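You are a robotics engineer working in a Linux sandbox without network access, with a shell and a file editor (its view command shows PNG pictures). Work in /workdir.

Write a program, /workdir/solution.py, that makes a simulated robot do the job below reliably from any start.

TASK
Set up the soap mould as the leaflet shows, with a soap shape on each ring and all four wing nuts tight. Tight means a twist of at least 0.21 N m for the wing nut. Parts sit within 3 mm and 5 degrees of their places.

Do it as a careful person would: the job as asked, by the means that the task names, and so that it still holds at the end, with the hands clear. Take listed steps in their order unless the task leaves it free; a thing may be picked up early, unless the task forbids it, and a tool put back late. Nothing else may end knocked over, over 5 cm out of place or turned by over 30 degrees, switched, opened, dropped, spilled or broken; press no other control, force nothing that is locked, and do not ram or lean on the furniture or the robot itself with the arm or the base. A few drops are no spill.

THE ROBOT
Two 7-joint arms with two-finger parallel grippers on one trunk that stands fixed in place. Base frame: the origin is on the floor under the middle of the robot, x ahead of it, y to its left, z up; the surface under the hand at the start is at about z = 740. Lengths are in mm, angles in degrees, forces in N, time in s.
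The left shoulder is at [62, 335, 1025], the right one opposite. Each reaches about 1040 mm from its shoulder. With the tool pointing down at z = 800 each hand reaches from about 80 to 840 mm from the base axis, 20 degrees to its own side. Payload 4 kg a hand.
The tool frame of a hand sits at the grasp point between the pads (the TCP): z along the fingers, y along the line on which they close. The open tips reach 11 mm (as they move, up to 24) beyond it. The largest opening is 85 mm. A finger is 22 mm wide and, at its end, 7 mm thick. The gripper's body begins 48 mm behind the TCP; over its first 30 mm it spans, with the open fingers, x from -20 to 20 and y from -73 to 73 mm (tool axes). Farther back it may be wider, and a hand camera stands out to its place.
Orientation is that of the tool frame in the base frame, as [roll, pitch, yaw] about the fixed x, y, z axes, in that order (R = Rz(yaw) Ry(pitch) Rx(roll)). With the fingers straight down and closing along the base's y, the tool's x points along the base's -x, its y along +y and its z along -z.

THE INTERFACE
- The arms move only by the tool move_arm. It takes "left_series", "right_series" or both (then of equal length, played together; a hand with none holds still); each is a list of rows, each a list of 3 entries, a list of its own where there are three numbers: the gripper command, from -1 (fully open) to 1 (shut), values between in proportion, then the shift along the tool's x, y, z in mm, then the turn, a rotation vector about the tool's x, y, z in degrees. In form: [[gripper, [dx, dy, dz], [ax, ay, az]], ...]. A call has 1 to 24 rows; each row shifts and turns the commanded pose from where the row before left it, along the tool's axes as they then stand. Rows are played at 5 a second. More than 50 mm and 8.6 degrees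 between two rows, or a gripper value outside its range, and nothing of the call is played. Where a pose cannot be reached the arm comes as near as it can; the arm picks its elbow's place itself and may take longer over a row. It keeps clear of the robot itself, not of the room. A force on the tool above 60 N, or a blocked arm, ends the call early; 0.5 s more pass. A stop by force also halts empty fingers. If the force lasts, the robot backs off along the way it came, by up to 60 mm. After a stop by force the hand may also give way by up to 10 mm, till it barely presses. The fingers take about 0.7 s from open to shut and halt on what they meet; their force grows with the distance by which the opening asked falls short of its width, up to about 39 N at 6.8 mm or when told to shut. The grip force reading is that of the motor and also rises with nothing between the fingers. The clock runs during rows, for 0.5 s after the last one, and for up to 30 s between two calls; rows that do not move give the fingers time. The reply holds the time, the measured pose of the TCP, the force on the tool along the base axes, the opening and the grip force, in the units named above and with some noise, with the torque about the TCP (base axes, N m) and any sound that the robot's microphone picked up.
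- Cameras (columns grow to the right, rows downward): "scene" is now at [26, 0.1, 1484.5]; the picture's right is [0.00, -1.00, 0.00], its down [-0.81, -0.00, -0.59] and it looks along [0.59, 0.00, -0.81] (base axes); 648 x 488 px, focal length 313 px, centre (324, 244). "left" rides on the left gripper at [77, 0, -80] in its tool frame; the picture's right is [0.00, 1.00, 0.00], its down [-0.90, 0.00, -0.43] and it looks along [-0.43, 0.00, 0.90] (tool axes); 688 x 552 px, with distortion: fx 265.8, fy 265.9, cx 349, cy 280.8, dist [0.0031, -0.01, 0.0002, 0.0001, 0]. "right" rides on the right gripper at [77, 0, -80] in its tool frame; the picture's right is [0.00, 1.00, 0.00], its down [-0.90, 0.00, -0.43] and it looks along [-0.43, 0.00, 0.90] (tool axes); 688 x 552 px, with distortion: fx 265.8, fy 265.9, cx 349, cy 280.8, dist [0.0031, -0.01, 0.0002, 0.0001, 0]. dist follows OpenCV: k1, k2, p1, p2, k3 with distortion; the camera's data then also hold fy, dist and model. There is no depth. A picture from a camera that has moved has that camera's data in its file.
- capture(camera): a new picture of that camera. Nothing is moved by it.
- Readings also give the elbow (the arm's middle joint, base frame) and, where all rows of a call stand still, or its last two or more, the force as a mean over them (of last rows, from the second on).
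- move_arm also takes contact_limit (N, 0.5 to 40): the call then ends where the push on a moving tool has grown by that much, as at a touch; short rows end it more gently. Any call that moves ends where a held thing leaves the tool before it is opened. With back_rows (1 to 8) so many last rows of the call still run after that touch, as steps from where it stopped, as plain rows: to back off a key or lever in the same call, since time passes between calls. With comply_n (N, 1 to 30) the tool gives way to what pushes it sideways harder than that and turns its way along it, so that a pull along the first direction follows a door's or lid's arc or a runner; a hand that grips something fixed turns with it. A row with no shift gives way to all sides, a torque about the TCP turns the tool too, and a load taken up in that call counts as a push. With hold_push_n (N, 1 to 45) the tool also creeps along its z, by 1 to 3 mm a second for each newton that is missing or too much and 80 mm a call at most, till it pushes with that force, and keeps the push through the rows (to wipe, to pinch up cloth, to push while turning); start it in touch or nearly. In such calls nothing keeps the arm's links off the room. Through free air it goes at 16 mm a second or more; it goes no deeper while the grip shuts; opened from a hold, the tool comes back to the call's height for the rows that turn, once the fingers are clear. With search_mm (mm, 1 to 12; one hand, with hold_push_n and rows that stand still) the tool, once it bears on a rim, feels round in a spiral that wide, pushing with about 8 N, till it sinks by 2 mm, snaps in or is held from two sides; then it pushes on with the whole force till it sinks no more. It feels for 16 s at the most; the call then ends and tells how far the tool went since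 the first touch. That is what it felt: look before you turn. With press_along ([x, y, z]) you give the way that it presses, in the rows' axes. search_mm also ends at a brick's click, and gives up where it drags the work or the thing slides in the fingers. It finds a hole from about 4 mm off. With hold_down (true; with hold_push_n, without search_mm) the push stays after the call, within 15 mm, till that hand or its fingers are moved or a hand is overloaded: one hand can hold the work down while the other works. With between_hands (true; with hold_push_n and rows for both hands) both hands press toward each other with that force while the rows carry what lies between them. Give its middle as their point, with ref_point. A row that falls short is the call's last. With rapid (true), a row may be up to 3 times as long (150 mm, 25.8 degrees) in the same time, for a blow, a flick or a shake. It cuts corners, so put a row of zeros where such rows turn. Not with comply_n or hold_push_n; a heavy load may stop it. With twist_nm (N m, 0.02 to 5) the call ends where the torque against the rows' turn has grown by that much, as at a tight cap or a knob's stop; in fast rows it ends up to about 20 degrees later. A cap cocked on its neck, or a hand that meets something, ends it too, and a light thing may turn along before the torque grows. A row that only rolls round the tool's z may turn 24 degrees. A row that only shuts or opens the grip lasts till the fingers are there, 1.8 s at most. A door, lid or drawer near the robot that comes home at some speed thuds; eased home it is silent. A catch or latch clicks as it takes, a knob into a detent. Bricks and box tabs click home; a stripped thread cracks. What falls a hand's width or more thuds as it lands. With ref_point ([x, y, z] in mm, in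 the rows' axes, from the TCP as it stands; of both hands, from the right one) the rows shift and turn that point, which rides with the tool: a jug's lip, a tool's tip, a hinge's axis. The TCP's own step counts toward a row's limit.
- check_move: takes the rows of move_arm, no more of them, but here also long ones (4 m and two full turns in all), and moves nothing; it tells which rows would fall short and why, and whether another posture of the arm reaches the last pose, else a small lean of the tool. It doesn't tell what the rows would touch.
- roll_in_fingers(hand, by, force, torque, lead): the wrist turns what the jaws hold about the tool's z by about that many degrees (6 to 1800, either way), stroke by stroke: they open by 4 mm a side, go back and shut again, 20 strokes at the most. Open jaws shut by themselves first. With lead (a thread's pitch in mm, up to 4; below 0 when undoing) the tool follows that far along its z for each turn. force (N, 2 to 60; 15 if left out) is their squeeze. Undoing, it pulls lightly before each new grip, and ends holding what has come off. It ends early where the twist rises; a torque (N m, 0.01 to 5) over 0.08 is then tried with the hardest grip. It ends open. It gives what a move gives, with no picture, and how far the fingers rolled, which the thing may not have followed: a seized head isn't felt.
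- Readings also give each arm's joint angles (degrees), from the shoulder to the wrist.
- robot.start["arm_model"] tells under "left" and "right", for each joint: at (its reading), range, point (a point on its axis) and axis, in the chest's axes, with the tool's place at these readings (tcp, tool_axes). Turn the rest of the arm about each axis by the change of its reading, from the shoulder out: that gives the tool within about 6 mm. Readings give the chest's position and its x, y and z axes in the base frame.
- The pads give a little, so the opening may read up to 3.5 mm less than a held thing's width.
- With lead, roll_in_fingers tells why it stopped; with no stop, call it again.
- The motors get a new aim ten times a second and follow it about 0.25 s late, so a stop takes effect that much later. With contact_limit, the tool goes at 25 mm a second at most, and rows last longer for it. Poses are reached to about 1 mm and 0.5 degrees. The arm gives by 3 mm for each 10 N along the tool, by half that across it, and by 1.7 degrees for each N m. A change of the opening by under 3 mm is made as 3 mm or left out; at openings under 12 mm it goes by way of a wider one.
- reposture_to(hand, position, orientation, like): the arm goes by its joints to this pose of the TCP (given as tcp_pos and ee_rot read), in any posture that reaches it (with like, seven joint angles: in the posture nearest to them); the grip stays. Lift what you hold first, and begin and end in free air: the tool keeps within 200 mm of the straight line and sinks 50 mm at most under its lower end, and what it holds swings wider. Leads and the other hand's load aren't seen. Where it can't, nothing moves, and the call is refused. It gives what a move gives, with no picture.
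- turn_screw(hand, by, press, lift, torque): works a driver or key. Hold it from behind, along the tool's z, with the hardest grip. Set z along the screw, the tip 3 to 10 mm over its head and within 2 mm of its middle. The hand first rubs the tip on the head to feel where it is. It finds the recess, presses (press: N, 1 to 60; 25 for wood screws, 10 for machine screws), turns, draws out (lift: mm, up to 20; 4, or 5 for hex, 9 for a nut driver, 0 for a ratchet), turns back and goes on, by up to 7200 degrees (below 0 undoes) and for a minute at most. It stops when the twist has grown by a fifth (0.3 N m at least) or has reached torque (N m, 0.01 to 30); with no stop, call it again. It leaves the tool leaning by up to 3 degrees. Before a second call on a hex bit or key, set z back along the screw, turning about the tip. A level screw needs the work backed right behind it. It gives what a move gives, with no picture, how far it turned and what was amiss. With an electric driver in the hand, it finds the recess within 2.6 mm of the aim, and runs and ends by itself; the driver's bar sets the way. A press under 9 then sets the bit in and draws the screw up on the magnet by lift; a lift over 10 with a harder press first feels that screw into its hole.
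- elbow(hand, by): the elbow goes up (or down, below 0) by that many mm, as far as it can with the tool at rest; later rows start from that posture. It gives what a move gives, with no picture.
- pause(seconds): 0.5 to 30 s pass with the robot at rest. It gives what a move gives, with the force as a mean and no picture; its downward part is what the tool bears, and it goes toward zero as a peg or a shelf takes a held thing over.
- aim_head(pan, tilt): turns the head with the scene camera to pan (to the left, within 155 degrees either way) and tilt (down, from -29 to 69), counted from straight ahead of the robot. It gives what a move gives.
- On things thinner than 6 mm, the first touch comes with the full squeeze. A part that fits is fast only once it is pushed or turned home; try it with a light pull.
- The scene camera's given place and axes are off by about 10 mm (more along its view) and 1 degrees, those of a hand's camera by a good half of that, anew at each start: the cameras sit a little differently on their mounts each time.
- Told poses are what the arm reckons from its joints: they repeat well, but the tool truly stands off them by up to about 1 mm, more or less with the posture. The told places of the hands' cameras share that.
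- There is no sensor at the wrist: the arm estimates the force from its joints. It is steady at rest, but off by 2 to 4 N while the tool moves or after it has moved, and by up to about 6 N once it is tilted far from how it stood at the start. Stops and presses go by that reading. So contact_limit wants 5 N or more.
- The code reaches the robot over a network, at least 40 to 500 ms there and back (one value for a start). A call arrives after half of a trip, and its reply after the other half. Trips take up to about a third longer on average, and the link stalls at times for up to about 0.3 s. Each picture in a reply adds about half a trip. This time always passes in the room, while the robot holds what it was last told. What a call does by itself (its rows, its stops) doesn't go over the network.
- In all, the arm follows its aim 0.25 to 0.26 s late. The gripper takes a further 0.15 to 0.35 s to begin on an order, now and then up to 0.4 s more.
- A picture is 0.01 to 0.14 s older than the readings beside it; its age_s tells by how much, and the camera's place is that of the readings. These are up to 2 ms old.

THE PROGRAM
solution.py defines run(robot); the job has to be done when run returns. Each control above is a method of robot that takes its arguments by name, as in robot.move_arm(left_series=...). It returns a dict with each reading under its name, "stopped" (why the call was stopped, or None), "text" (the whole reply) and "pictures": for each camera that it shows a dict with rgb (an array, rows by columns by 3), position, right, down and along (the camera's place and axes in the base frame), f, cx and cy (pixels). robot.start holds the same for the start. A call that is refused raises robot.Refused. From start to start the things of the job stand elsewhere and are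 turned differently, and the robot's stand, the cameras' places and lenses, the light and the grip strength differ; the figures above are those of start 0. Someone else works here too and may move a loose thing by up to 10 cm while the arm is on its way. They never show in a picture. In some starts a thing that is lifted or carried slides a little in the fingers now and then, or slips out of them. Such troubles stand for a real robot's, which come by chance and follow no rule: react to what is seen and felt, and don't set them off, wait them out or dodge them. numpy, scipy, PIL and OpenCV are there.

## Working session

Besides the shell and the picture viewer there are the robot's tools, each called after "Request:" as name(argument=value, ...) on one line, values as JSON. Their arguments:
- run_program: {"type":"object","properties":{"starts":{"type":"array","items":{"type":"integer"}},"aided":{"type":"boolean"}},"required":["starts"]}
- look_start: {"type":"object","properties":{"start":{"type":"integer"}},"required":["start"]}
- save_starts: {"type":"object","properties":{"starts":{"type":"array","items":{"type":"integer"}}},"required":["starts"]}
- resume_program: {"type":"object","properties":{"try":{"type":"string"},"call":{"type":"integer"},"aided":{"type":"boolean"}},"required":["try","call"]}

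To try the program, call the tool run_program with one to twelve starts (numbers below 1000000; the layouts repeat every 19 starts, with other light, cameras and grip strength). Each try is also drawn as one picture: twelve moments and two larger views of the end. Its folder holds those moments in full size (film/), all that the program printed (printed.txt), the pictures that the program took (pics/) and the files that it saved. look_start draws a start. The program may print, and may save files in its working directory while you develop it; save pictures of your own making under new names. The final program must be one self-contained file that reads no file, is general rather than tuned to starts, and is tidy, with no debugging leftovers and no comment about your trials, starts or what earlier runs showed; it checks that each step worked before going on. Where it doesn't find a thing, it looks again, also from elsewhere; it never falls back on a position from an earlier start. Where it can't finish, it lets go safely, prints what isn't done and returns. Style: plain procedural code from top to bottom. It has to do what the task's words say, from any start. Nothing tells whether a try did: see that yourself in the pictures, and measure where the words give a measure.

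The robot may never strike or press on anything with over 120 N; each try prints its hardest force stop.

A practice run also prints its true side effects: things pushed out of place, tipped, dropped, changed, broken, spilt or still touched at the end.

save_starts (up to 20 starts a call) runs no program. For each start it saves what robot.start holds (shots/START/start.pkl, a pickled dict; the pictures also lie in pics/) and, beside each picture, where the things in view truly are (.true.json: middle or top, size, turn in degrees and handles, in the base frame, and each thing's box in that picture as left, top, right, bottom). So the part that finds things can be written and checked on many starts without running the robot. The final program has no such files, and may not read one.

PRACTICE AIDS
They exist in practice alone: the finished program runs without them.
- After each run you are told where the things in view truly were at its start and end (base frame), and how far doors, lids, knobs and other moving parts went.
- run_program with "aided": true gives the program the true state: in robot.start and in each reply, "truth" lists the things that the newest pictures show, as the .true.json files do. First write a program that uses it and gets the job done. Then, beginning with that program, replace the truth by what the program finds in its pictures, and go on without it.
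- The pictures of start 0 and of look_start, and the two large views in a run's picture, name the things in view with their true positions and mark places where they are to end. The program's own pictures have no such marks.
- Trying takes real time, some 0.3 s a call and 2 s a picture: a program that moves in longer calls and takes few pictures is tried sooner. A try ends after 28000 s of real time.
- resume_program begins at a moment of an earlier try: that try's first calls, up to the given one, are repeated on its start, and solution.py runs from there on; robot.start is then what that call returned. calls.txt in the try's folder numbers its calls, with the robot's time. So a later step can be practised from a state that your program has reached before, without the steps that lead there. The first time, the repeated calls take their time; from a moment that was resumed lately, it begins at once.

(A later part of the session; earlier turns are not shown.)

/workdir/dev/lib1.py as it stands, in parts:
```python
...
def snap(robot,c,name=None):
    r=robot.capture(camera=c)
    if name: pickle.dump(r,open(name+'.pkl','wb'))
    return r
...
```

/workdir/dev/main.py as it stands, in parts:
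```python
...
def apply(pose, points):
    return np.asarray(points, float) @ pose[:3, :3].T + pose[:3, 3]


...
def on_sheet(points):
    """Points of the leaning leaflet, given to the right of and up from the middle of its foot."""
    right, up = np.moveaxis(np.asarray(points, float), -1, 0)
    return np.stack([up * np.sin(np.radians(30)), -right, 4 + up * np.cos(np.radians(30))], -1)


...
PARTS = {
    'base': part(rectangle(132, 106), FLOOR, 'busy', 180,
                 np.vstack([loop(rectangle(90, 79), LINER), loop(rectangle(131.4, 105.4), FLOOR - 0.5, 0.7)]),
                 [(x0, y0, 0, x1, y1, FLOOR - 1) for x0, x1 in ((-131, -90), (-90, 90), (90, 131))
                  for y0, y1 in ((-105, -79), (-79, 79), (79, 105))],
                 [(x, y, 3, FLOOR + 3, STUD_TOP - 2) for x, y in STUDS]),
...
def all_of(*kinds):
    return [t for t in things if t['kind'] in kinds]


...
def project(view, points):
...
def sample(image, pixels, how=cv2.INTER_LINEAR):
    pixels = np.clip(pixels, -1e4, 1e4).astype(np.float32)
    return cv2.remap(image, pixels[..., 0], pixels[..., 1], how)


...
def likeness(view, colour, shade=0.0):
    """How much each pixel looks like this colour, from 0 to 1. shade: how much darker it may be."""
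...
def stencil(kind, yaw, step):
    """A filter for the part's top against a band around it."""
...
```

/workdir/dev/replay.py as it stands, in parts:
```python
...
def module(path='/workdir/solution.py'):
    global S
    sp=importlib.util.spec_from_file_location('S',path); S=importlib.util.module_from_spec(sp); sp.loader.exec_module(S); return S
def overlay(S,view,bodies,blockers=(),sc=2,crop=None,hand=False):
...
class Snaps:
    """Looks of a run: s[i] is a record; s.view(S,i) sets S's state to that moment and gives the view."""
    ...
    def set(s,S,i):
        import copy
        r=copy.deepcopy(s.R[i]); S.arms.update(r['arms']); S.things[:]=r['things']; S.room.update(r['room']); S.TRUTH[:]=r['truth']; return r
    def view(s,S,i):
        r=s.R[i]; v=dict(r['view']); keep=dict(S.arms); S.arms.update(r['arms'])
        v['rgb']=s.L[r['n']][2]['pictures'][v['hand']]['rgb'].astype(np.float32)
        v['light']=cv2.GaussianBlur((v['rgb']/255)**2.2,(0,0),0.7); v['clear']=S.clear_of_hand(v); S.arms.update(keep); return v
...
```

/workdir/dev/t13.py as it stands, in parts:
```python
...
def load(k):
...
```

View /workdir/dev/m1.png

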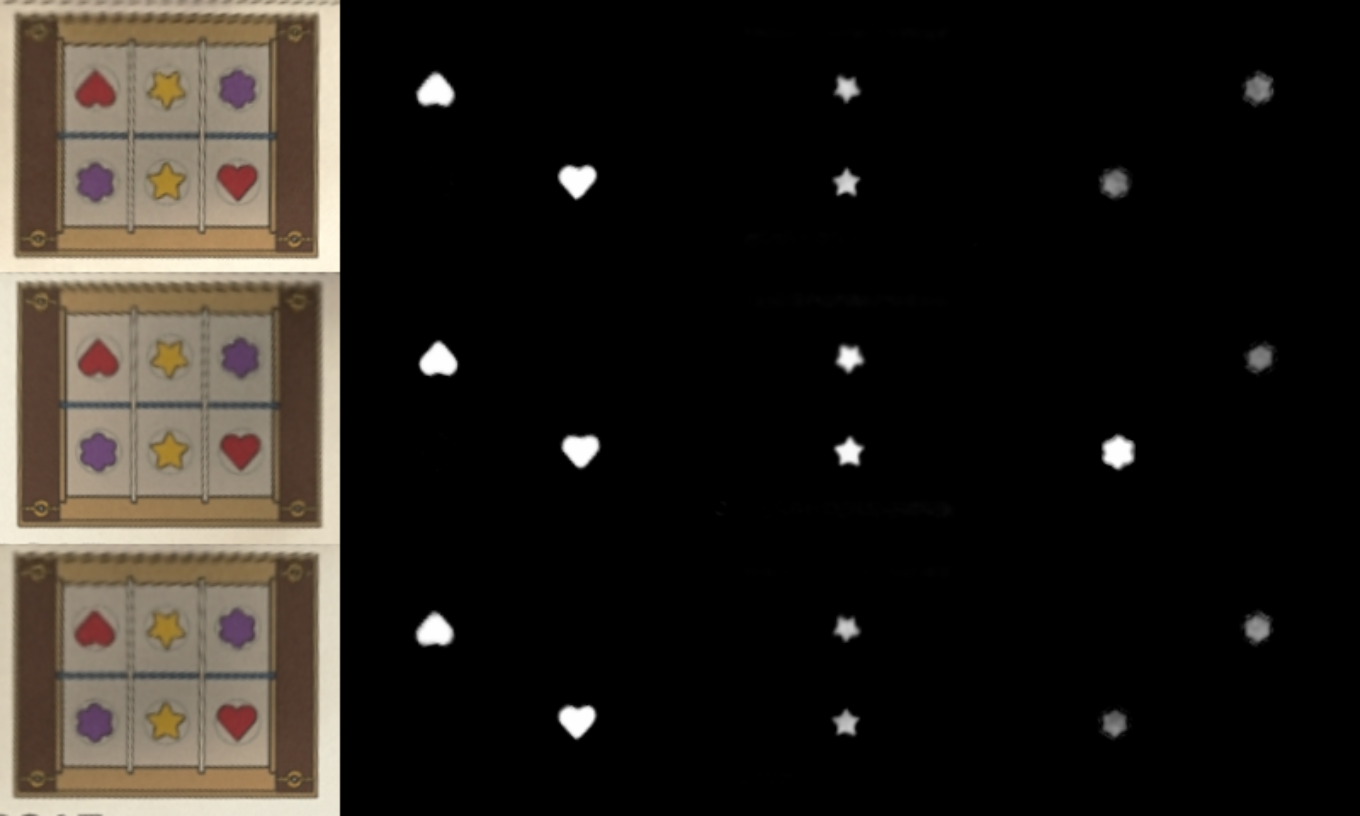

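```bash
cd /workdir && cat > dev/t25.py <<'E'
import sys; sys.path.insert(0,'/workdir/dev')
from replay import *
S=module()
import glob
for d in sorted(glob.glob('runs/0[23]*_start*/snap.pkl')):
    run=d.split('/')[1]
    # read only the first records
    R=[]
    with open(d,'rb') as f:
        try:
            for _ in range(40): R.append(pickle.load(f))
        except EOFError: pass
    R=[r for r in R if r['caller']=='read_leaflet']
    if not R: continue
    L=[]
    with open(f'runs/{run}/log.pkl','rb') as f:
        for _ in range(R[-1]['n']+1): L.append(pickle.load(f))
    sn=Snaps.__new__(Snaps); sn.R=R; sn.L=L
    for i,r in enumerate(R):
            sn.set(S,i); v=sn.view(S,i); sheet=S.all_of('leaflet')[0]['pose']
            xs, ys = np.arange(-150, 150, 1.5), np.arange(-120, 120, 1.5)
            pixels = S.project(v, S.apply(sheet, S.on_sheet(S.PLAN + S.PLAN_SCALE * np.dstack(np.meshgrid(xs, ys)))))
            txt=''
            for shade in (0,0.5):
              for kind in S.SOAPS:
                scene = S.sample(S.likeness(v, S.PARTS[kind]['colour'],shade) * v['clear'], pixels).astype(np.float32)
                scores = np.array([cv2.filter2D(scene, -1, S.stencil(kind, yaw, 1.5)) for yaw in (0, 180)])
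                out=[];mg=[]
                for _ in range(3):
                    t,rw,c=np.unravel_index(scores.argmax(), scores.shape); near=np.hypot(*np.meshgrid(xs - xs[c], ys - ys[rw])) < 35
                    out.append(float(scores.max())); mg.append(scores.max()-scores[1-t][near].max()); scores[:, near] = 0
                txt+=' %s %.2f/%.2f'%(kind[0],out[1],out[2])+(' m%.2f'%min(mg[:2]) if shade and kind!='flower' else '')
              txt+=' |'
            print(run,txt,flush=True)
E
OMP_NUM_THREADS=1 timeout 500 python3 dev/t25.py
```

```text
024_start0  h 0.79/0.00 s 0.63/0.05 f 0.55/0.00 | h 0.79/0.00 m0.17 s 0.75/0.05 m0.16 f 0.75/0.00 |
024_start1  h 0.82/0.00 s 0.74/0.03 f 0.81/0.00 | h 0.82/0.00 m0.17 s 0.74/0.03 m0.16 f 0.81/0.00 |
024_start10  h 0.84/0.00 s 0.73/0.02 f 0.62/0.00 | h 0.84/0.01 m0.20 s 0.80/0.03 m0.21 f 0.76/0.00 |
024_start14  h 0.83/0.00 s 0.66/0.03 f 0.48/0.00 | h 0.83/0.00 m0.20 s 0.78/0.03 m0.19 f 0.77/0.00 |
024_start18  h 0.78/0.00 s 0.55/0.01 f 0.33/0.00 | h 0.78/0.00 m0.15 s 0.57/0.02 m0.07 f 0.69/0.00 |
024_start5  h 0.81/0.00 s 0.69/0.03 f 0.63/0.00 | h 0.81/0.00 m0.19 s 0.74/0.03 m0.14 f 0.73/0.00 |
025_start19  h 0.78/0.00 s 0.68/0.03 f 0.66/0.00 | h 0.78/0.00 m0.16 s 0.73/0.03 m0.13 f 0.71/0.00 |
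025_start20  h 0.86/0.00 s 0.79/0.02 f 0.84/0.00 | h 0.86/0.00 m0.21 s 0.80/0.02 m0.21 f 0.84/0.00 |
025_start21  h 0.84/0.00 s 0.60/0.02 f 0.41/0.00 | h 0.85/0.00 m0.22 s 0.80/0.03 m0.21 f 0.79/0.00 |
025_start24  h 0.80/0.00 s 0.64/0.03 f 0.63/0.00 | h 0.80/0.00 m0.19 s 0.73/0.03 m0.13 f 0.74/0.00 |
025_start25  h 0.82/0.00 s 0.65/0.03 f 0.57/0.00 | h 0.82/0.00 m0.19 s 0.79/0.04 m0.19 f 0.76/0.00 |
025_start27  h 0.82/0.00 s 0.57/0.01 f 0.16/0.00 | h 0.84/0.00 m0.20 s 0.77/0.03 m0.18 f 0.78/0.00 |
025_start27  h 0.74/0.00 s 0.35/0.01 f 0.09/0.00 | h 0.83/0.00 m0.19 s 0.80/0.03 m0.21 f 0.79/0.00 |
025_start27  h 0.85/0.00 s 0.69/0.01 f 0.70/0.00 | h 0.85/0.00 m0.21 s 0.71/0.02 m0.19 f 0.79/0.00 |
025_start3  h 0.76/0.00 s 0.28/0.01 f 0.13/0.00 | h 0.82/0.00 m0.19 s 0.77/0.03 m0.18 f 0.79/0.00 |
025_start3  h 0.86/0.00 s 0.68/0.02 f 0.32/0.00 | h 0.86/0.00 m0.21 s 0.79/0.03 m0.21 f 0.79/0.00 |
025_start30  h 0.83/0.00 s 0.58/0.01 f 0.26/0.00 | h 0.84/0.00 m0.20 s 0.76/0.03 m0.18 f 0.78/0.00 |
025_start30  h 0.81/0.00 s 0.47/0.01 f 0.29/0.00 | h 0.84/0.00 m0.21 s 0.78/0.04 m0.20 f 0.80/0.00 |
025_start30  h 0.85/0.00 s 0.69/0.01 f 0.79/0.00 | h 0.85/0.00 m0.21 s 0.69/0.01 m0.18 f 0.81/0.00 |
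025_start31  h 0.83/0.00 s 0.73/0.04 f 0.44/0.00 | h 0.83/0.00 m0.20 s 0.81/0.04 m0.22 f 0.76/0.00 |
025_start4  h 0.83/0.00 s 0.60/0.02 f 0.76/0.00 | h 0.83/0.00 m0.19 s 0.78/0.03 m0.19 f 0.81/0.00 |
025_start7  h 0.81/0.00 s 0.52/0.02 f 0.42/0.00 | h 0.81/0.00 m0.18 s 0.77/0.03 m0.18 f 0.79/0.00 |
026_start14  h 0.81/0.00 s 0.64/0.03 f 0.55/0.00 | h 0.81/0.00 m0.17 s 0.76/0.03 m0.16 f 0.75/0.00 |
026_start18  h 0.76/0.00 s 0.55/0.01 f 0.34/0.00 | h 0.76/0.00 m0.15 s 0.57/0.02 m0.07 f 0.69/0.00 |
026_start32  h 0.81/0.00 s 0.70/0.03 f 0.60/0.00 | h 0.81/0.00 m0.18 s 0.77/0.03 m0.17 f 0.74/0.00 |
026_start34  h 0.82/0.00 s 0.68/0.04 f 0.61/0.00 | h 0.82/0.00 m0.18 s 0.81/0.05 m0.22 f 0.78/0.00 |
026_start35  h 0.83/0.00 s 0.54/0.02 f 0.45/0.00 | h 0.85/0.00 m0.20 s 0.80/0.03 m0.21 f 0.79/0.00 |
026_start36  h 0.84/0.00 s 0.66/0.02 f 0.49/0.00 | h 0.84/0.00 m0.20 s 0.79/0.03 m0.19 f 0.77/0.00 |
026_start5  h 0.83/0.00 s 0.70/0.03 f 0.65/0.00 | h 0.83/0.00 m0.19 s 0.75/0.03 m0.15 f 0.73/0.00 |
029_start40  h 0.83/0.00 s 0.70/0.03 f 0.43/0.00 | h 0.83/0.00 m0.19 s 0.80/0.03 m0.20 f 0.77/0.00 |
029_start44  h 0.78/0.00 s 0.69/0.03 f 0.47/0.00 | h 0.78/0.00 m0.16 s 0.75/0.03 m0.14 f 0.73/0.00 |
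029_start46  h 0.83/0.00 s 0.70/0.03 f 0.33/0.00 | h 0.83/0.00 m0.20 s 0.80/0.03 m0.22 f 0.76/0.00 |
029_start50  h 0.84/0.00 s 0.65/0.02 f 0.48/0.00 | h 0.88/0.00 m0.23 s 0.81/0.05 m0.22 f 0.85/0.00 |
029_start53  h 0.83/0.00 s 0.67/0.03 f 0.75/0.00 | h 0.83/0.00 m0.20 s 0.76/0.04 m0.17 f 0.78/0.00 |
029_start54  h 0.00/0.00 s 0.04/0.04 f 0.00/0.00 | h 0.00/0.00 m0.00 s 0.04/0.04 m0.00 f 0.00/0.00 |
029_start54  h 0.00/0.00 s 0.56/0.03 f 0.00/0.00 | h 0.00/0.00 m0.00 s 0.55/0.03 m0.04 f 0.00/0.00 |
029_start54  h 0.00/0.00 s 0.69/0.05 f 0.00/0.00 | h 0.00/0.00 m0.00 s 0.67/0.05 m0.06 f 0.00/0.00 |
030_start200  h 0.84/0.00 s 0.71/0.02 f 0.65/0.00 | h 0.84/0.00 m0.20 s 0.80/0.03 m0.23 f 0.77/0.00 |
030_start201  h 0.84/0.00 s 0.62/0.02 f 0.38/0.00 | h 0.85/0.00 m0.21 s 0.76/0.03 m0.19 f 0.78/0.00 |
030_start202  h 0.82/0.00 s 0.73/0.04 f 0.50/0.00 | h 0.82/0.00 m0.19 s 0.79/0.04 m0.20 f 0.77/0.00 |
030_start203  h 0.80/0.00 s 0.64/0.04 f 0.41/0.00 | h 0.80/0.00 m0.18 s 0.75/0.04 m0.14 f 0.74/0.00 |
030_start204  h 0.82/0.00 s 0.66/0.04 f 0.40/0.00 | h 0.82/0.00 m0.20 s 0.81/0.04 m0.23 f 0.78/0.00 |
032_start205  h 0.81/0.00 s 0.72/0.03 f 0.69/0.00 | h 0.81/0.00 m0.18 s 0.76/0.03 m0.17 f 0.74/0.00 |
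032_start206  h 0.84/0.00 s 0.61/0.03 f 0.61/0.00 | h 0.84/0.00 m0.20 s 0.79/0.03 m0.19 f 0.78/0.00 |
032_start207  h 0.87/0.00 s 0.71/0.03 f 0.54/0.00 | h 0.87/0.00 m0.23 s 0.80/0.04 m0.25 f 0.83/0.00 |
032_start208  h 0.82/0.00 s 0.53/0.01 f 0.26/0.00 | h 0.84/0.00 m0.20 s 0.71/0.01 m0.14 f 0.74/0.00 |
032_start208  h 0.83/0.00 s 0.62/0.00 f 0.77/0.00 | h 0.83/0.00 m0.20 s 0.63/0.00 m0.13 f 0.77/0.00 |
032_start209  h 0.81/0.00 s 0.71/0.02 f 0.58/0.00 | h 0.81/0.00 m0.18 s 0.77/0.03 m0.17 f 0.76/0.00 |
032_start210  h 0.85/0.00 s 0.79/0.04 f 0.83/0.00 | h 0.85/0.00 m0.21 s 0.80/0.04 m0.22 f 0.83/0.00 |
032_start211  h 0.83/0.00 s 0.60/0.02 f 0.26/0.00 | h 0.83/0.00 m0.20 s 0.79/0.03 m0.19 f 0.76/0.00 |
032_start211  h 0.81/0.00 s 0.41/0.02 f 0.38/0.00 | h 0.82/0.00 m0.18 s 0.77/0.03 m0.18 f 0.79/0.00 |
032_start212  h 0.80/0.00 s 0.44/0.02 f 0.36/0.00 | h 0.81/0.00 m0.18 s 0.77/0.03 m0.17 f 0.78/0.00 |
032_start213  h 0.81/0.00 s 0.67/0.05 f 0.72/0.00 | h 0.81/0.00 m0.17 s 0.78/0.05 m0.19 f 0.78/0.00 |
032_start214  h 0.82/0.00 s 0.73/0.02 f 0.68/0.00 | h 0.82/0.00 m0.19 s 0.77/0.03 m0.18 f 0.74/0.00 |
032_start215  h 0.79/0.00 s 0.45/0.02 f 0.37/0.00 | h 0.80/0.00 m0.17 s 0.69/0.03 m0.10 f 0.73/0.00 |
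032_start216  h 0.81/0.00 s 0.38/0.00 f 0.26/0.00 | h 0.83/0.00 m0.19 s 0.75/0.04 m0.18 f 0.79/0.00 |
032_start216  h 0.82/0.00 s 0.53/0.01 f 0.22/0.00 | h 0.84/0.00 m0.20 s 0.71/0.02 m0.14 f 0.79/0.00 |
032_start216  h 0.79/0.00 s 0.35/0.00 f 0.20/0.00 | h 0.82/0.00 m0.18 s 0.72/0.02 m0.16 f 0.79/0.00 |
```

```bash
cd /workdir && cat > dev/acc.py <<'E'
"""acc.py file : each line 'start | x y yaw' x16 in the order of the tool's end list."""
import sys,numpy as np
N='base ldiv lwall ewall xdiv clamp lwall ewall xdiv clamp heart star flower flower star heart'.split()
P={'ldiv':([(0,0,0)],180),'lwall':([(0,-90,0),(0,90,180)],360),'ewall':([(97,0,90),(-97,0,-90)],360),'xdiv':([(31,0,90),(-31,0,90)],180),'clamp':([(112,0,90),(-112,0,90)],180),
'heart':([(-62,-41,0),(62,41,180)],360),'star':([(0,-41,0),(0,41,180)],72),'flower':([(62,-41,0),(-62,41,0)],60)}
for l in open(sys.argv[1]):
    s,d=l.split('|'); d=np.array(d.split(),float).reshape(16,3); b=d[0]; c,sn=np.cos(np.radians(b[2])),np.sin(np.radians(b[2]))
    worst=[]
    for n,p in zip(N[1:],d[1:]):
        q=p[:2].copy()
        if n=='star': q-=1.5*np.array([-np.sin(np.radians(p[2])),np.cos(np.radians(p[2]))])
        q-=b[:2]; loc=np.array([c*q[0]+sn*q[1],-sn*q[0]+c*q[1]]); pl,per=P[n]
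        g=min(pl,key=lambda g:np.hypot(*(loc-g[:2]))); worst.append((np.hypot(*(loc-g[:2])),abs((p[2]-b[2]-g[2]+per/2)%per-per/2),n))
    a=max(worst); t=max(worst,key=lambda w:w[1]); print(s,'worst %.1f mm (%s), %.0f deg (%s); mean %.1f mm'%(a[0],a[2],t[1],t[2],np.mean([w[0] for w in worst])))
E
cat > dev/end032.txt <<'E'
205|444 78 -89 444 79 -89 354 78 -89 446 -18 1 445 48 -179 446 -33 1 534 80 91 443 176 -179 444 110 1 442 191 1 486 17 91 485 80 18 404 16 -90 484 141 30 404 80 -17 402 141 -89
206|507 101 -17 507 102 -17 480 15 -17 414 129 -107 537 93 73 615 69 73 533 188 163 600 73 73 477 110 73 400 133 73 436 80 -17 521 141 -52 460 158 -16 554 45 103 494 61 127 578 121 163
207|476 -57 -94 477 -57 -94 386 -51 -94 470 -153 -4 475 -87 -4 484 55 -4 566 -63 86 482 40 176 479 -26 -4 469 -168 -4 513 -121 87 518 -60 158 432 -115 -154 522 3 26 434 -54 121 440 9 -94
208|595 -29 -90 595 -29 -90 685 -30 90 594 68 180 595 -60 0 594 83 0 504 -29 -90 595 -126 0 594 2 0 594 -142 0 555 32 -89 553 -29 126 636 33 -30 554 -90 30 635 -30 161 636 -91 90
209|543 -49 -91 543 -50 -91 453 -49 -91 544 47 179 543 -80 -1 542 -161 179 633 -51 89 542 -146 -1 544 -18 -1 544 63 179 584 -111 90 587 -49 -54 585 13 150 502 -111 -32 503 -50 -163 502 13 -90
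210|539 49 -88 539 49 -88 448 47 -88 536 146 -179 538 80 1 542 -63 1 629 51 92 541 -48 1 539 18 1 536 162 -179 581 -12 91 498 50 -16 499 -14 31 579 113 92 581 51 -53 498 110 -89
211|371 -52 0 371 -51 -180 371 -142 0 468 -51 90 340 -51 -90 259 -52 90 371 39 -180 274 -52 -90 402 -50 -90 483 -51 -90 433 -11 -178 372 -11 -107 309 -11 -119 433 -91 -59 371 -94 145 309 -93 0
212|467 50 1 467 50 -179 468 -40 1 370 49 -89 436 49 91 355 47 -89 465 140 -179 564 52 91 498 50 91 579 52 -89 529 92 -178 468 90 -108 530 10 -120 405 91 1 469 10 2 405 9 1
213|545 120 -90 545 120 -90 455 121 -90 545 217 180 546 89 179 546 232 180 635 119 90 545 23 0 545 151 0 545 8 180 587 58 90 504 122 54 504 59 -90 587 183 90 588 120 -54 505 183 -90
214|390 57 -2 390 58 -2 386 -32 -2 487 55 88 421 56 88 501 54 88 392 148 178 293 61 -92 359 59 88 278 62 -92 453 97 177 389 16 -146 329 102 -2 450 15 -123 389 99 106 327 19 -4
215|434 100 -178 435 100 -179 432 190 -178 337 98 -88 404 99 92 322 96 92 437 10 2 531 103 92 466 101 92 546 104 -88 374 57 3 432 140 110 498 60 121 371 140 122 437 59 -70 497 143 -177
E
python3 dev/acc.py dev/end032.txt; for s in 205 206 207 208 209 210 211 212 213 214 215; do echo -n "$s: "; grep -c "   snug" runs/032_start$s/debug.txt; grep "snug" runs/032_start$s/debug.txt | awk '{print "     ",$1,$2,$(NF-2),$(NF-1),$NF}' | tr '\n' ' '; echo; done
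```

```text
205 worst 1.7 mm (heart), 1 deg (star); mean 1.0 mm
206 worst 1.4 mm (flower), 1 deg (star); mean 0.7 mm
207 worst 2.1 mm (star), 1 deg (heart); mean 1.0 mm
208 worst 1.4 mm (heart), 1 deg (heart); mean 0.7 mm
209 worst 1.8 mm (star), 1 deg (heart); mean 1.0 mm
210 worst 2.2 mm (heart), 1 deg (ewall); mean 1.0 mm
211 worst 2.0 mm (flower), 2 deg (heart); mean 0.7 mm
212 worst 1.4 mm (star), 1 deg (heart); mean 0.7 mm
213 worst 1.7 mm (star), 1 deg (xdiv); mean 0.8 mm
214 worst 1.9 mm (flower), 2 deg (heart); mean 1.2 mm
215 worst 2.5 mm (heart), 1 deg (ldiv); mean 0.9 mm
205: 4
      snug -0.17 0.39 0.57 0.66]       snug -0.16 0.52 0.58 0.57]       snug -0.16 0.51 0.54 0.66]       snug -0.18 0.55 0.56 0.65] 
206: 4
      not snug -0.13 -0.01 0.16]       not snug -0.04 0.14 0.15]       snug 0.02 0.53 0.43 0.57]       snug 0.05 0.53 0.51 0.73]       not snug 0.02 -0. -0.12]       snug -0.01 0.47 0.46 0.58]       snug 0.04 0.43 0.54 0.59] 
207: 4
      not snug -0.08 -0.02 0.02]       snug 0.05 0.45 0.64 0.75]       not snug -0.07 0. -0.25]       not snug 0.07 0.05 0.16]       snug 0.15 0.51 0.55 0.59]       snug 0.0 0.58 0.7 ]       snug 0.17 0.43 0.53 0.65] 
208: 4
      snug 0.05 0.52 0.46 0.65]       not snug 0.08 0.1 0.04]       snug 0.1 0.5 0.56 0.72]       snug 0.1 0.44 0.51 0.61]       not snug 0.12 0.07 0.15]       not snug 0.16 0.02 0.09]       snug 0.11 0.55 0.8 ] 
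209: 4
      snug 0.07 0.49 0.59 0.56]       snug -0.17 0.54 0.44 0.62]       snug 0.02 0.47 0.58 0.71]       snug -0.19 0.5 0.37 0.75] 
210: 4
      snug -0.19 0.32 0.57 0.64]       not snug 0.09 -0.14 -0.12]       not snug -0.02 -0.06 0.02]       snug -0.22 0.41 0.66 0.54]       snug -0.17 0.37 0.48 0.76]       not snug 0.06 -0.02 -0.14]       not snug -0.04 0.12 0.06]       snug -0.15 0.58 0.5 ] 
211: 4
      snug 0.09 0.54 0.55 0.69]       snug 0.08 0.43 0.51 0.63]       snug 0.13 0.51 0.55 0.78]       snug 0.03 0.42 0.59 0.65] 
212: 4
      snug -0.07 0.41 0.55 0.55]       not snug 0.12 -0.02 -0.06]       snug -0.06 0.42 0.39 0.84]       snug 0.0 0.42 0.46 0.64]       not snug -0.04 -0.07 0.01]       snug 0.0 0.59 0.61 0.71] 
213: 4
      snug -0.05 0.33 0.61 0.62]       snug -0.07 0.49 0.63 0.55]       snug -0.12 0.57 0.46 0.56]       snug -0.13 0.59 0.6 ] 
214: 4
      snug 0.04 0.6 0.47 0.69]       snug 0.02 0.49 0.6 ]       snug 0.05 0.47 0.49 0.59]       snug 0.01 0.45 0.62 0.68] 
215: 4
      not snug 0.01 -0.04 -0.06]       snug 0.01 0.5 0.5 0.71]       snug -0.09 0.48 0.47 0.61]       snug 0.01 0.54 0.6 ]       snug -0.03 0.47 0.55 0.66] 
```

```bash
cd /workdir && for s in 215 210 207; do echo == $s; grep -v "^  #" runs/032_start$s/debug.txt | grep -E "standing (heart|star|flower)|miss (heart|star|flower)" | cut -c1-120; done
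```

```text
== 215
      standing heart 0.40 at [376.1  56.1 770.5] 0.7
      standing heart 0.46 at [376.4  57.1 770.3] -0.7
      miss heart [1.8 0.4 0. ] [-0.   0.  -2.4]
      standing heart 0.61 at [374.5  56.6 770.3] 3.5
      miss heart [-0.2 -0.  -0. ] [-0.  -0.   1.7]
      standing heart 0.74 at [374.6  56.6 770.7] 3.7
      miss heart [-0.  -0.2 -0. ] [ 0.  -0.   1.9]
      standing heart 0.63 at [497.7 143.6 770.3] -178.2
      miss heart [ 0.8  0.7 -0. ] [-0.   0.   0.2]
      standing heart 0.88 at [497.1 143.6 770.3] -177.8
      miss heart [ 0.6  0.6 -0. ] [-0.   0.   0.6]
      standing star 0.53 at [434.7 141.6 770.2] -34.7
      miss star [ 1.   1.4 -0. ] [-0.  -0.  -0.4]
      standing star 0.47 at [433.8 140.5 769.8] -34.6
      miss star [ 0.1  0.6 -0. ] [-0.  -0.  -0.3]
      standing star 0.87 at [433.9 140.5 769.6] -34.2
      miss star [-0.1 -0.5 -0. ] [-0.  -0.   0.1]
      standing star 0.63 at [434.6  60.2 771.1] 145.1
      miss star [-1.6  0.6 -0. ] [-0.   0.  -0.5]
      standing star 0.67 at [435.7  60.1 771.1] 145.3
      miss star [-0.6  0.5 -0. ] [-0.  -0.  -0.4]
      standing star 0.84 at [436.3  59.4 771. ] 145.9
      miss star [-0.   0.1 -0. ] [0.  0.  0.3]
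      standing flower 0.75 at [371.  140.7 771. ] -59.4
      miss flower [-0.6  0.8 -0. ] [-0.  0. -1.]
      standing flower 0.81 at [371.5 140.6 771.4] -58.0
      miss flower [-0.6  0.6 -0. ] [0.  0.  0.6]
      standing flower 0.63 at [500.   62.2 770.5] 1.8
      miss flower [1.3 2.  0. ] [0.  0.  0.1]
      standing flower 0.68 at [499.2  59.8 770.4] 1.7
      miss flower [ 0.5 -0.3 -0. ] [ 0. -0. -0.]
      standing flower 0.85 at [499.6  60.2 770.4] 1.5
      miss flower [ 0.9 -0.8 -0. ] [-0.  -0.  -0.1]
      miss heart [ 0.1 -0.1 -0. ] [ 0.  -0.   1.6]
      miss flower [-0.6  0.7 -0. ] [ 0.  -0.  -0.3]
      miss flower [ 0.4 -0.5 -0. ] [0. 0. 0.]
      miss star [-0.  -0.7 -0. ] [-0.  -0.  -0.1]
      miss star [ 0.1  0.  -0. ] [-0.   0.   0.6]
      miss heart [ 0.9  0.2 -0. ] [0.  0.  0.8]
      miss heart [-0.2  0.1 -0. ] [ 0.  -0.   0.2]
      miss flower [-0.5  0.7 -0. ] [ 0.  -0.  -0.6]
      miss flower [ 0.6 -0.6 -0. ] [ 0.  -0.  -0.6]
      miss star [ 0.  -0.6 -0. ] [-0.   0.  -0.1]
      miss star [ 0.2  0.  -0. ] [ 0.  -0.   0.8]
      miss heart [ 1.4  0.4 -0. ] [0.  0.  0.1]
== 210
      standing heart 0.67 at [497.5 110.3 769.9] -88.5
      miss heart [ 0.6 -0.5 -0. ] [-0.   0.   0.6]
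      standing heart 0.83 at [498.1 110.  770.4] -89.5
      miss heart [ 1.4 -0.6 -0. ] [-0.   0.  -0.7]
      standing heart 0.78 at [581.1 -11.9 770.5] 90.2
      miss heart [ 0.2  0.6 -0. ] [ 0.  -0.  -0.8]
      standing heart 0.82 at [581.  -11.1 770.8] 93.2
      miss heart [-0.2  0.9 -0. ] [ 0.  -0.   1.9]
      standing star 0.57 at [498.7  46.9 771. ] -88.2
      miss star [ 1.1 -1.4 -0. ] [-0.  -0.   0.6]
      standing star 0.54 at [497.8  48.6 770.8] -88.1
      miss star [ 0.6  0.2 -0. ] [-0.  -0.   0.7]
      standing star 0.84 at [497.7  48.3 770.8] -88.5
      miss star [-0.3  0.1 -0. ] [-0.  -0.   0.2]
      standing star 0.75 at [579.7  50.3 770.4] 90.4
      miss star [-0.1  0.8  0. ] [-0.  -0.  -0.6]
      standing star 0.83 at [579.7  50.1 770.1] 90.3
      miss star [-0.   0.4 -0. ] [ 0.  -0.  -0.9]
      standing flower 0.48 at [578.5 112.7 770.5] 151.0
      miss flower [ 0.1  0.8 -0. ] [ 0.   0.  -0.2]
      standing flower 0.81 at [579.1 112.5 770.5] 151.8
      miss flower [ 0.5  0.6 -0. ] [0.  0.  0.6]
      standing flower 0.85 at [498.7 -14.3 770.7] 91.5
      miss flower [ 0.2 -0.3 -0. ] [-0.   0.   0.2]
      standing flower 0.83 at [499.1 -14.2 770.7] 90.8
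      miss flower [ 0.3 -0.3 -0. ] [-0.   0.  -0.4]
      miss heart [ 0.8 -0.5 -0. ] [-0.  -0.   0.8]
      miss heart [ 0.   0.7 -0. ] [-0.   0.   0.1]
      miss flower [ 0.1  0.5 -0. ] [0. 0. 0.]
      miss flower [-0.2 -0.1 -0. ] [ 0.   0.  -0.2]
      miss star [-0.1  0.4 -0. ] [-0.  -0.   0.4]
      miss star [-0.5  0.3 -0. ] [-0.  -0.  -0.4]
      miss heart [ 1.2 -0.6 -0. ] [-0.   0.   0.3]
      miss heart [-0.1  0.2 -0. ] [-0.   0.  -0.2]
      miss flower [ 0.3  0.2 -0. ] [ 0.   0.  -0.1]
      miss flower [ 0.3  0.3 -0. ] [ 0.  -0.   0.1]
      miss star [ 0.2  0.3 -0. ] [-0.  -0.   0.1]
      miss star [-0.3 -0.  -0. ] [-0.   0.  -0.4]
== 207
      standing heart 0.79 at [439.2   6.6 769.5] -92.6
      miss heart [-0.3 -1.3 -0. ] [-0.   0.   1.1]
      standing heart 0.85 at [439.8   8.5 769.6] -93.7
      miss heart [ 0.2  0.9 -0. ] [-0.  0. -0.]
      standing heart 0.71 at [439.6   8.2 769.4] -90.3
      miss heart [ 0.7  0.3 -0. ] [-0.   0.   3.5]
      standing heart 0.83 at [ 513.9 -120.1  770.4] 87.6
      miss heart [ 0.2  0.5 -0. ] [ 0.  -0.   1.3]
      standing heart 0.82 at [ 513.9 -120.3  770.3] 87.6
      miss heart [ 0.2  0.  -0. ] [ 0.  -0.   1.3]
      standing star 0.79 at [434.7 -53.6 770.6] 49.8
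      miss star [0.  1.1 0. ] [-0.   0.  -0.5]
      standing star 0.83 at [434.4 -53.9 770.4] 48.9
      miss star [-0.3  0.4 -0. ] [ 0.   0.  -1.3]
      standing star 0.88 at [516.9 -58.2 770.3] 86.4
      miss star [-0.1  1.7  0. ] [-0.   0.   0.1]
      standing star 0.86 at [517.5 -59.5 770.3] 86.4
      miss star [0.4 0.4 0. ] [-0.  -0.   0.2]
      standing star 0.90 at [517.5 -59.6 770.3] 86.0
      miss star [ 0.9  0.1 -0. ] [ 0.  -0.  -0.3]
      standing flower 0.83 at [ 432.1 -117.4  770.6] -33.2
      miss flower [ 1.1 -1.6  0. ] [0.  0.  0.6]
      standing flower 0.83 at [ 431.7 -115.7  770.6] -33.5
      miss flower [0.9 0.6 0. ] [0.  0.  0.3]
      standing flower 0.86 at [ 431.5 -115.4  770.8] -34.0
      miss flower [ 0.6  0.6 -0. ] [-0.  -0.  -0.2]
      standing flower 0.86 at [521.8   2.4 770.2] 26.3
      miss flower [ 0.8  0.5 -0. ] [ 0.  -0.   0.1]
      standing flower 0.85 at [521.    2.4 769.7] 26.2
      miss flower [ 0.6  0.3 -0. ] [ 0. -0.  0.]
      miss heart [ 0.7  0.5 -0. ] [-0.   0.   0.5]
      miss flower [ 0.6  0.8 -0. ] [ 0.   0.  -0.1]
      miss flower [0.7 0.2 0. ] [-0.   0.   0.1]
      miss star [-0.4  0.2 -0. ] [-0.  -0.  -0.9]
      miss star [ 1.  0. -0.] [-0.  -0.  -0.2]
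      miss heart [ 0.6  0.1 -0. ] [0.  0.  0.7]
      miss heart [ 0.5  0.6 -0. ] [-0.   0.   0.8]
      miss flower [ 0.5  0.8 -0. ] [ 0.   0.  -0.4]
      miss flower [ 0.5  0.1 -0. ] [-0.   0.  -0.4]
      miss star [-0.5  0.1 -0. ] [-0.  -0.  -0.8]
      miss star [ 0.7  0.  -0. ] [ 0.  -0.  -0.2]
      miss heart [ 0.4 -0.2 -0. ] [0.  0.  0.5]
```

```bash
cd /workdir && for s in 210 211 213 215; do echo == $s; grep -v "^  #" runs/032_start$s/debug.txt | grep -n -B7 -A12 -E "Trying again: (no|the cross|the wing nut is not to be|the hand was unable)" | cut -c1-150 | grep -v "line up"; done
```

```text
== 210
186-      side view 0.86 [-2.   0.2 -0.5]
187-      trials [0.78, 0.72, 0.66, 0.72]
188-      held 0.78 mould 0.79 slid [-0.2  0.2 -0.5] [ 0.   0.  -0.2]
189-             cross divider 0.78 at [538.6  81.1 778.4] -178.4
190-      miss cross divider [ 0.1  0.5 -0.1] [0.2 0.2 0.1]
191-      standing cross divider 0.86 at [538.8  80.9 778.2] -178.6
192-      miss cross divider [ 0.3  0.3 -0. ] [0. 0. 0.]
193:Trying again: no cross divider is to be seen.
194-      found 0.24 cross divider 0.17 at [540.3 177.9 760. ] 1.3
195-      found 0.20 cross divider 0.64 at [ 409.2 -170.5  768. ] 89.2
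196-      found 0.19 cross divider 0.20 at [520.4 -73.1 760. ] 1.2
197-      found 0.16 cross divider 0.19 at [520.9 253.8 760. ] 90.2
198-      fallen cross divider 0.35 at [560.3  44.7 802.7] 110.2
199-cross divider right 146  
200-      hover cross divider 0.55 at [ 409.9 -139.7  768. ] 89.5
201-cross divider right 157  
202-      hover cross divider 0.63 at [ 409.9 -149.9  768. ] 89.5
203-cross divider right 150  
204-      hover cross divider 0.64 at [ 409.9 -146.5  768. ] 89.4
205-      near cross divider 0.46 at [ 409.9 -146.4  768. ] 89.6
206-      width 4.0 4.0
207-      side view 0.86 [-1.1 -0.5 -0.4]
208-      trials [0.28, 0.3, 0.27, 0.28]
209-      held 0.30 mould 0.90 slid [-6.2  0.6 -0.1] [-0.  -0.7 -0.8]
210-             cross divider 0.30 at [544.7  19.  877.4] -178.0
211:Trying again: the cross divider is not to be seen in the fingers.
213-      lowered to -0.4 [-0.1 -1.1  2.3]
214-      stock cross divider 0.72 at [ 409.9 -166.2  768. ] 89.3
215-cross divider right 150  
216-      hover cross divider 0.83 at [ 409.6 -184.3  768. ] 89.2
217-cross divider right 150  
218-      hover cross divider 0.92 at [ 409.1 -197.8  768. ] 89.3
219-cross divider right 150  
220-      hover cross divider 0.92 at [ 409.1 -198.2  768. ] 89.2
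221-      near cross divider 0.87 at [ 409.5 -198.4  768. ] 89.2
222-      width 4.0 4.0
223-      side view 0.84 [-1.1 -0.2 -1. ]
--
333-      lowered to -0.9 [ 1.1 -0.6  4. ]
334-      standing flower 0.48 at [578.5 112.7 770.5] 151.0
335-      miss flower [ 0.1  0.8 -0. ] [ 0.   0.  -0.2]
336-      standing flower 0.81 at [579.1 112.5 770.5] 151.8
337-      miss flower [ 0.5  0.6 -0. ] [0.  0.  0.6]
338-flower right 125  
339-      SHORT right [ 781. -350.  857.] [ 774. -350.  892.] [ -1.9  75.1 -13.1   2.9  13.  101.9  85.8]
340:Trying again: the hand was unable to reach its goal.
341-      stock flower 0.90 at [ 781.3 -350.4  752. ] -6.1
342-flower right 124  
343-      SHORT right [ 781. -350.  857.] [ 776. -350.  890.] [  -0.6   74.9   43.7    2.1  -43.1  103.2 -153.9]
344:Trying again: the hand was unable to reach its goal.
345-      stock flower 0.93 at [ 781.1 -350.3  752. ] -6.1
346-flower right 117  
347-      hover flower 0.84 at [ 781.1 -350.6  752. ] -5.8
348-      near flower 0.78 at [ 780.7 -350.2  752. ] -6.4
349-      width 30.4 30.2
350-      trials [0.83, 0.79, 0.77, 0.77]
351-      held 0.83 mould 0.86 slid [-0.5  0.2  0. ] [ 0.  -0.  -0.3]
352-             flower 0.83 at [498.9 -13.1 869.7] 91.4
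353-      off [  0.1  -0.8 -48.8] [ 0.3 -0.4 -0.3]
354-      trials [0.87, 0.81, 0.81, 0.81]
355-      held 0.87 mould 0.78 slid [-0.  0.  0.] [ 0.   0.  -0.3]
356-             flower 0.87 at [498.5 -14.  820.6] 91.2
== 211
209-      lowered to 38.8 [2.4 1.6 1.4]
210-      wiggle 1.5 [-0.3 -0.1 -6.1] False [1.8 0.7 0.1]
211-      lowered to 0.6 [2.6 0.4 2.3]
212-      side view 0.87 [-0.7  1.2  0.3]
213-      trials [0.35, 0.29, 0.2, 0.2]
214-      held 0.35 mould 0.73 slid [ 0.1 -0.5 -1.2] [ 0.  -0.2  0.5]
215-             cross divider 0.35 at [339.6 -51.5 780.1] 89.9
216:Trying again: the cross divider is not to be seen in the fingers.
218-      lowered to 2.3 [2.7 1.6 2.3]
219-      stock cross divider 0.93 at [ 292.1 -270.6  768. ] 90.4
220-cross divider right 101  
221-      hover cross divider 0.93 at [ 292.3 -270.7  768. ] 90.4
222-      near cross divider 0.74 at [ 292.3 -270.8  768. ] 90.3
223-      width 3.9 4.0
224-      side view 0.89 [-0.5  1.7 -0. ]
225-      trials [0.71, 0.66, 0.65, 0.65]
226-      held 0.71 mould 0.82 slid [-0.4  0.2 -0.6] [ 0.   0.  -0.1]
227-             cross divider 0.71 at [339.9 -52.5 878.1] 90.3
228-      off [ -0.2   0.2 -54.9] [-0.1  0.1  0.1]
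== 213
438-wing nut left 157  
439-      hover wing nut 0.92 at [605.1 362.6 749. ] 126.4
440-      near wing nut 0.85 at [605.1 362.4 749. ] 126.3
441-      width 14.8 14.7
442-      trials [0.35, 0.33, 0.33, 0.4]
443-      held 0.40 mould 0.85 slid [ 0.9  1.5 -2.8] [ 0.  -0.  -0.2]
444-             wing nut 0.40 at [457.8   7.6 873.4] 90.3
445:Trying again: the wing nut is not to be seen in the fingers.
447-      lowered to 1.8 [-1.   0.7  1.8]
448-      stock wing nut 0.87 at [604.7 360.6 749. ] 137.1
449-      stock wing nut 0.86 at [518.  314.9 749. ] 84.2
450-wing nut left 157  
451-      hover wing nut 0.90 at [604.9 360.5 749. ] 137.3
452-      near wing nut 0.88 at [605.1 360.8 749. ] 137.4
453-      width 14.8 14.7
454-      trials [0.72, 0.63, 0.65, 0.64]
455-      held 0.72 mould 0.83 slid [0.9 0.3 0. ] [-0.  -0.  -0.5]
456-             wing nut 0.72 at [456.3   9.1 872.5] 90.4
457-      stud [ 0.1 -0.3]
== 215
455-wing nut left 140  
456-      hover wing nut 0.90 at [566.1 257.6 749. ] 58.7
457-      near wing nut 0.89 at [566.1 257.2 749. ] 58.8
458-      width 14.9 14.7
459-      trials [0.3, 0.25, 0.22, 0.13]
460-      held 0.30 mould 0.77 slid [-0.7  0.5 -0. ] [ 0.   0.  -0.4]
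461-             wing nut 0.30 at [322.3 188.4 872.9] -177.9
462:Trying again: the wing nut is not to be seen in the fingers.
464-      lowered to -1.2 [-0.3  0.6  0.8]
465-      stock wing nut 0.81 at [565.8 257.9 749. ] 44.9
466-wing nut left 139  
467-      hover wing nut 0.92 at [566.1 257.6 749. ] 45.0
468-      near wing nut 0.86 at [566.  257.6 749. ] 44.6
469-      width 14.9 14.7
470-      trials [0.67, 0.61, 0.54, 0.54]
471-      held 0.67 mould 0.79 slid [-0.1  0.3 -0. ] [-0.  -0.  -0.4]
472-             wing nut 0.67 at [320.1 187.  871.6] -178.1
473-      stud [-1.2 -0.2]
474-      off [ -0.8  -0.2 -14.2] [-0.  -0.2 -0.2]
```

```bash
cd /workdir && grep -v "^  #" runs/032_start210/debug.txt | grep -n "found" | head -40; cat > dev/t26.py <<'E'
import sys; sys.path.insert(0,'/workdir/dev')
from replay import *
S=module(); sn=Snaps('032_start210')
ims=[]
for i,r in enumerate(sn.R):
    if i<90: print(i,r['n'],r['caller'],r['above'],r['view']['hand'],r['view']['pose'][:3,3].round(), r['body'] and r['body']['kind'])
E
OMP_NUM_THREADS=1 timeout 300 python3 dev/t26.py | awk 'NR<16 || NR>62'
```

```text
21:      found 0.80 long wall 0.97 at [397.6 409.2 760. ] -90.6
22:      found 0.80 long wall 0.93 at [442.7 473.3 760. ] -85.9
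23:      found 0.93 clamp bar 0.94 at [506.7 360.6 746. ] 90.0
24:      found 0.92 clamp bar 0.97 at [607.7 348.6 746. ] 89.3
25:      found 0.51 long divider 0.92 at [ 441.2 -206.   768. ] 89.5
26:      found 0.79 end wall 0.96 at [ 475.2 -206.2  768. ] -90.6
27:      found 0.78 end wall 0.94 at [ 513.1 -206.5  768. ] -90.6
28:      found 0.25 cross divider 0.26 at [434.5  68.4 760. ] 91.3
29:      found 0.23 cross divider 0.26 at [515.7 370.2 760. ] 90.1
30:      found 0.22 cross divider 0.94 at [ 377.  -204.7  768. ] 89.5
31:      found 0.21 cross divider 0.16 at [635.6   9.8 760. ] 91.3
32:      found 0.21 cross divider 0.45 at [409.4 358.  760. ] 89.1
33:      found 0.88 heart 0.93 at [ 455.8 -341.9  752. ] -144.6
34:      found 0.71 heart 0.88 at [ 697.5 -290.6  752. ] -23.8
35:      found 0.70 flower 0.89 at [ 668.7 -227.7  752. ] 51.3
36:      found 0.66 flower 0.88 at [ 780.8 -349.9  752. ] -5.6
37:      found 0.85 star 0.91 at [ 591.4 -275.1  752. ] 56.2
38:      found 0.81 star 0.91 at [ 623.2 -143.9  752. ] 29.9
39:      found 0.78 wing nut 0.89 at [709.7 107.6 749. ] 125.3
40:      found 0.75 wing nut 0.91 at [703.  222.7 749. ] 36.9
41:      found 0.74 wing nut 0.87 at [442.2 274.3 749. ] 41.5
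42:      found 0.67 wing nut 0.84 at [669.3 352.4 749. ] 6.5
194:      found 0.24 cross divider 0.17 at [540.3 177.9 760. ] 1.3
195:      found 0.20 cross divider 0.64 at [ 409.2 -170.5  768. ] 89.2
196:      found 0.19 cross divider 0.20 at [520.4 -73.1 760. ] 1.2
197:      found 0.16 cross divider 0.19 at [520.9 253.8 760. ] 90.2
465:      found 0.79 wing nut 0.85 at [727.    9.7 749. ] 154.3
0 7 look_from look_over_table left [ 400.  579. 1110.] None
1 10 look_from look_over_table left [ 451.  330. 1109.] None
2 13 look_from look_over_table left [ 382.  129. 1110.] None
3 16 look_from calibrate left [505. 129. 977.] None
4 19 look_from calibrate left [624.  57. 998.] None
5 22 look_from calibrate left [611.  76. 968.] None
6 27 look_from calibrate left [469.  35. 988.] None
7 32 look_from look_over_table right [ 381. -232. 1109.] None
8 35 look_from look_over_table right [ 450. -200. 1108.] None
9 38 look_from look_over_table right [ 450.   20. 1108.] None
10 41 look_from calibrate right [454.  44. 977.] None
11 44 look_from calibrate right [562. 132. 996.] None
12 47 look_from calibrate right [541. 126. 966.] None
13 50 look_from calibrate right [529. -21. 986.] None
14 55 read_leaflet assemble left [686.  12. 947.] None
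62 265 see_held aim right [447.  72. 972.] cross divider
63 267 side_view see_held left [ 451.  414. 1053.] cross divider
64 270 see_held aim right [447.  72. 917.] cross divider
65 272 side_view see_held left [ 451.  414. 1053.] cross divider
66 280 see_held went_home right [447.  72. 872.] cross divider
67 282 side_view see_held left [ 451.  414. 1053.] cross divider
68 287 see_standing put right [448.  73. 960.] cross divider
69 291 look_from look_around left [ 592.   78. 1084.] None
70 294 look_from look_around left [ 490.   77. 1084.] None
71 297 look_from look_from_all_sides left [ 520.  173. 1053.] None
72 300 look_from look_from_all_sides left [ 662.   79. 1054.] None
73 303 look_from look_from_all_sides left [ 568.  -74. 1055.] None
74 306 look_from look_from_all_sides left [ 418.   10. 1053.] None
75 311 take set_part right [405. -79. 951.] cross divider
76 314 take set_part right [406. -48. 952.] cross divider
77 317 take set_part right [405. -59. 953.] cross divider
78 320 take set_part right [406. -56. 906.] cross divider
79 328 see_held aim right [448.  11. 972.] cross divider
80 330 side_view see_held left [ 451.  353. 1053.] cross divider
81 346 look_from look_around left [ 592.   79. 1085.] None
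82 349 look_from look_around left [ 490.   77. 1084.] None
83 353 look_from look_from_all_sides right [ 294. -106. 1060.] None
84 356 look_from look_from_all_sides right [ 441.  -28. 1060.] None
85 359 look_from look_from_all_sides right [ 528. -176. 1060.] None
86 362 look_from look_from_all_sides right [ 390. -263. 1060.] None
87 366 take set_part right [406. -75. 953.] cross divider
88 369 take set_part right [405. -93. 951.] cross divider
89 372 take set_part right [ 405. -107.  952.] cross divider
```

```bash
cd /workdir && cat > dev/t26.py <<'E'
import sys; sys.path.insert(0,'/workdir/dev')
from replay import *
S=module(); sn=Snaps('032_start210')
ims=[]
for i in (7,8,76,78):
    r=sn.set(S,i); v=sn.view(S,i)
    b=[r['body']] if r['body'] else []
    ims.append(overlay(S,v,b,sc=1))
cv2.imwrite('dev/m1.png',np.vstack([np.hstack(ims[:2]),np.hstack(ims[2:])]))
E
OMP_NUM_THREADS=1 timeout 300 python3 dev/t26.py; cat dev/t20.py
```

```text
# replay of recorded surveys: errors against the truth
import sys,time,io,contextlib; sys.path.insert(0,'/workdir/dev')
from replay import *
import replay
for run in sys.argv[1:]:
    S=module(); S.SNAP='/dev/null'; f=Fake(run); S.TRUTH[:]=f.start.get('truth',[]); t0=time.time()
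    try:
        with contextlib.redirect_stdout(io.StringIO()):
            S.wake(f); S.survey(f)
    except BaseException as e: print(run,'EXC',repr(e)); continue
    out=[]
    for b in S.things:
        if b['kind'] in('rack','wing nut'): continue
        if b['kind']=='leaflet':
            out.append('leaflet %s %.0f sup'%(b['pose'][:2,3].round(),S.yaw_of(b['pose']))); continue
        t=true_of(S,b)
        if t and (np.abs(t['err']).max()>2.5 or abs(t['yaw_err'])>(8 if S.is_small(b['kind']) else 2)): out.append('%s %s %.0f'%(b['kind'],t['err'].round(),t['yaw_err']))
    print(run,'missing',S.missing(),out,'%.0fs'%(time.time()-t0),flush=True)
```

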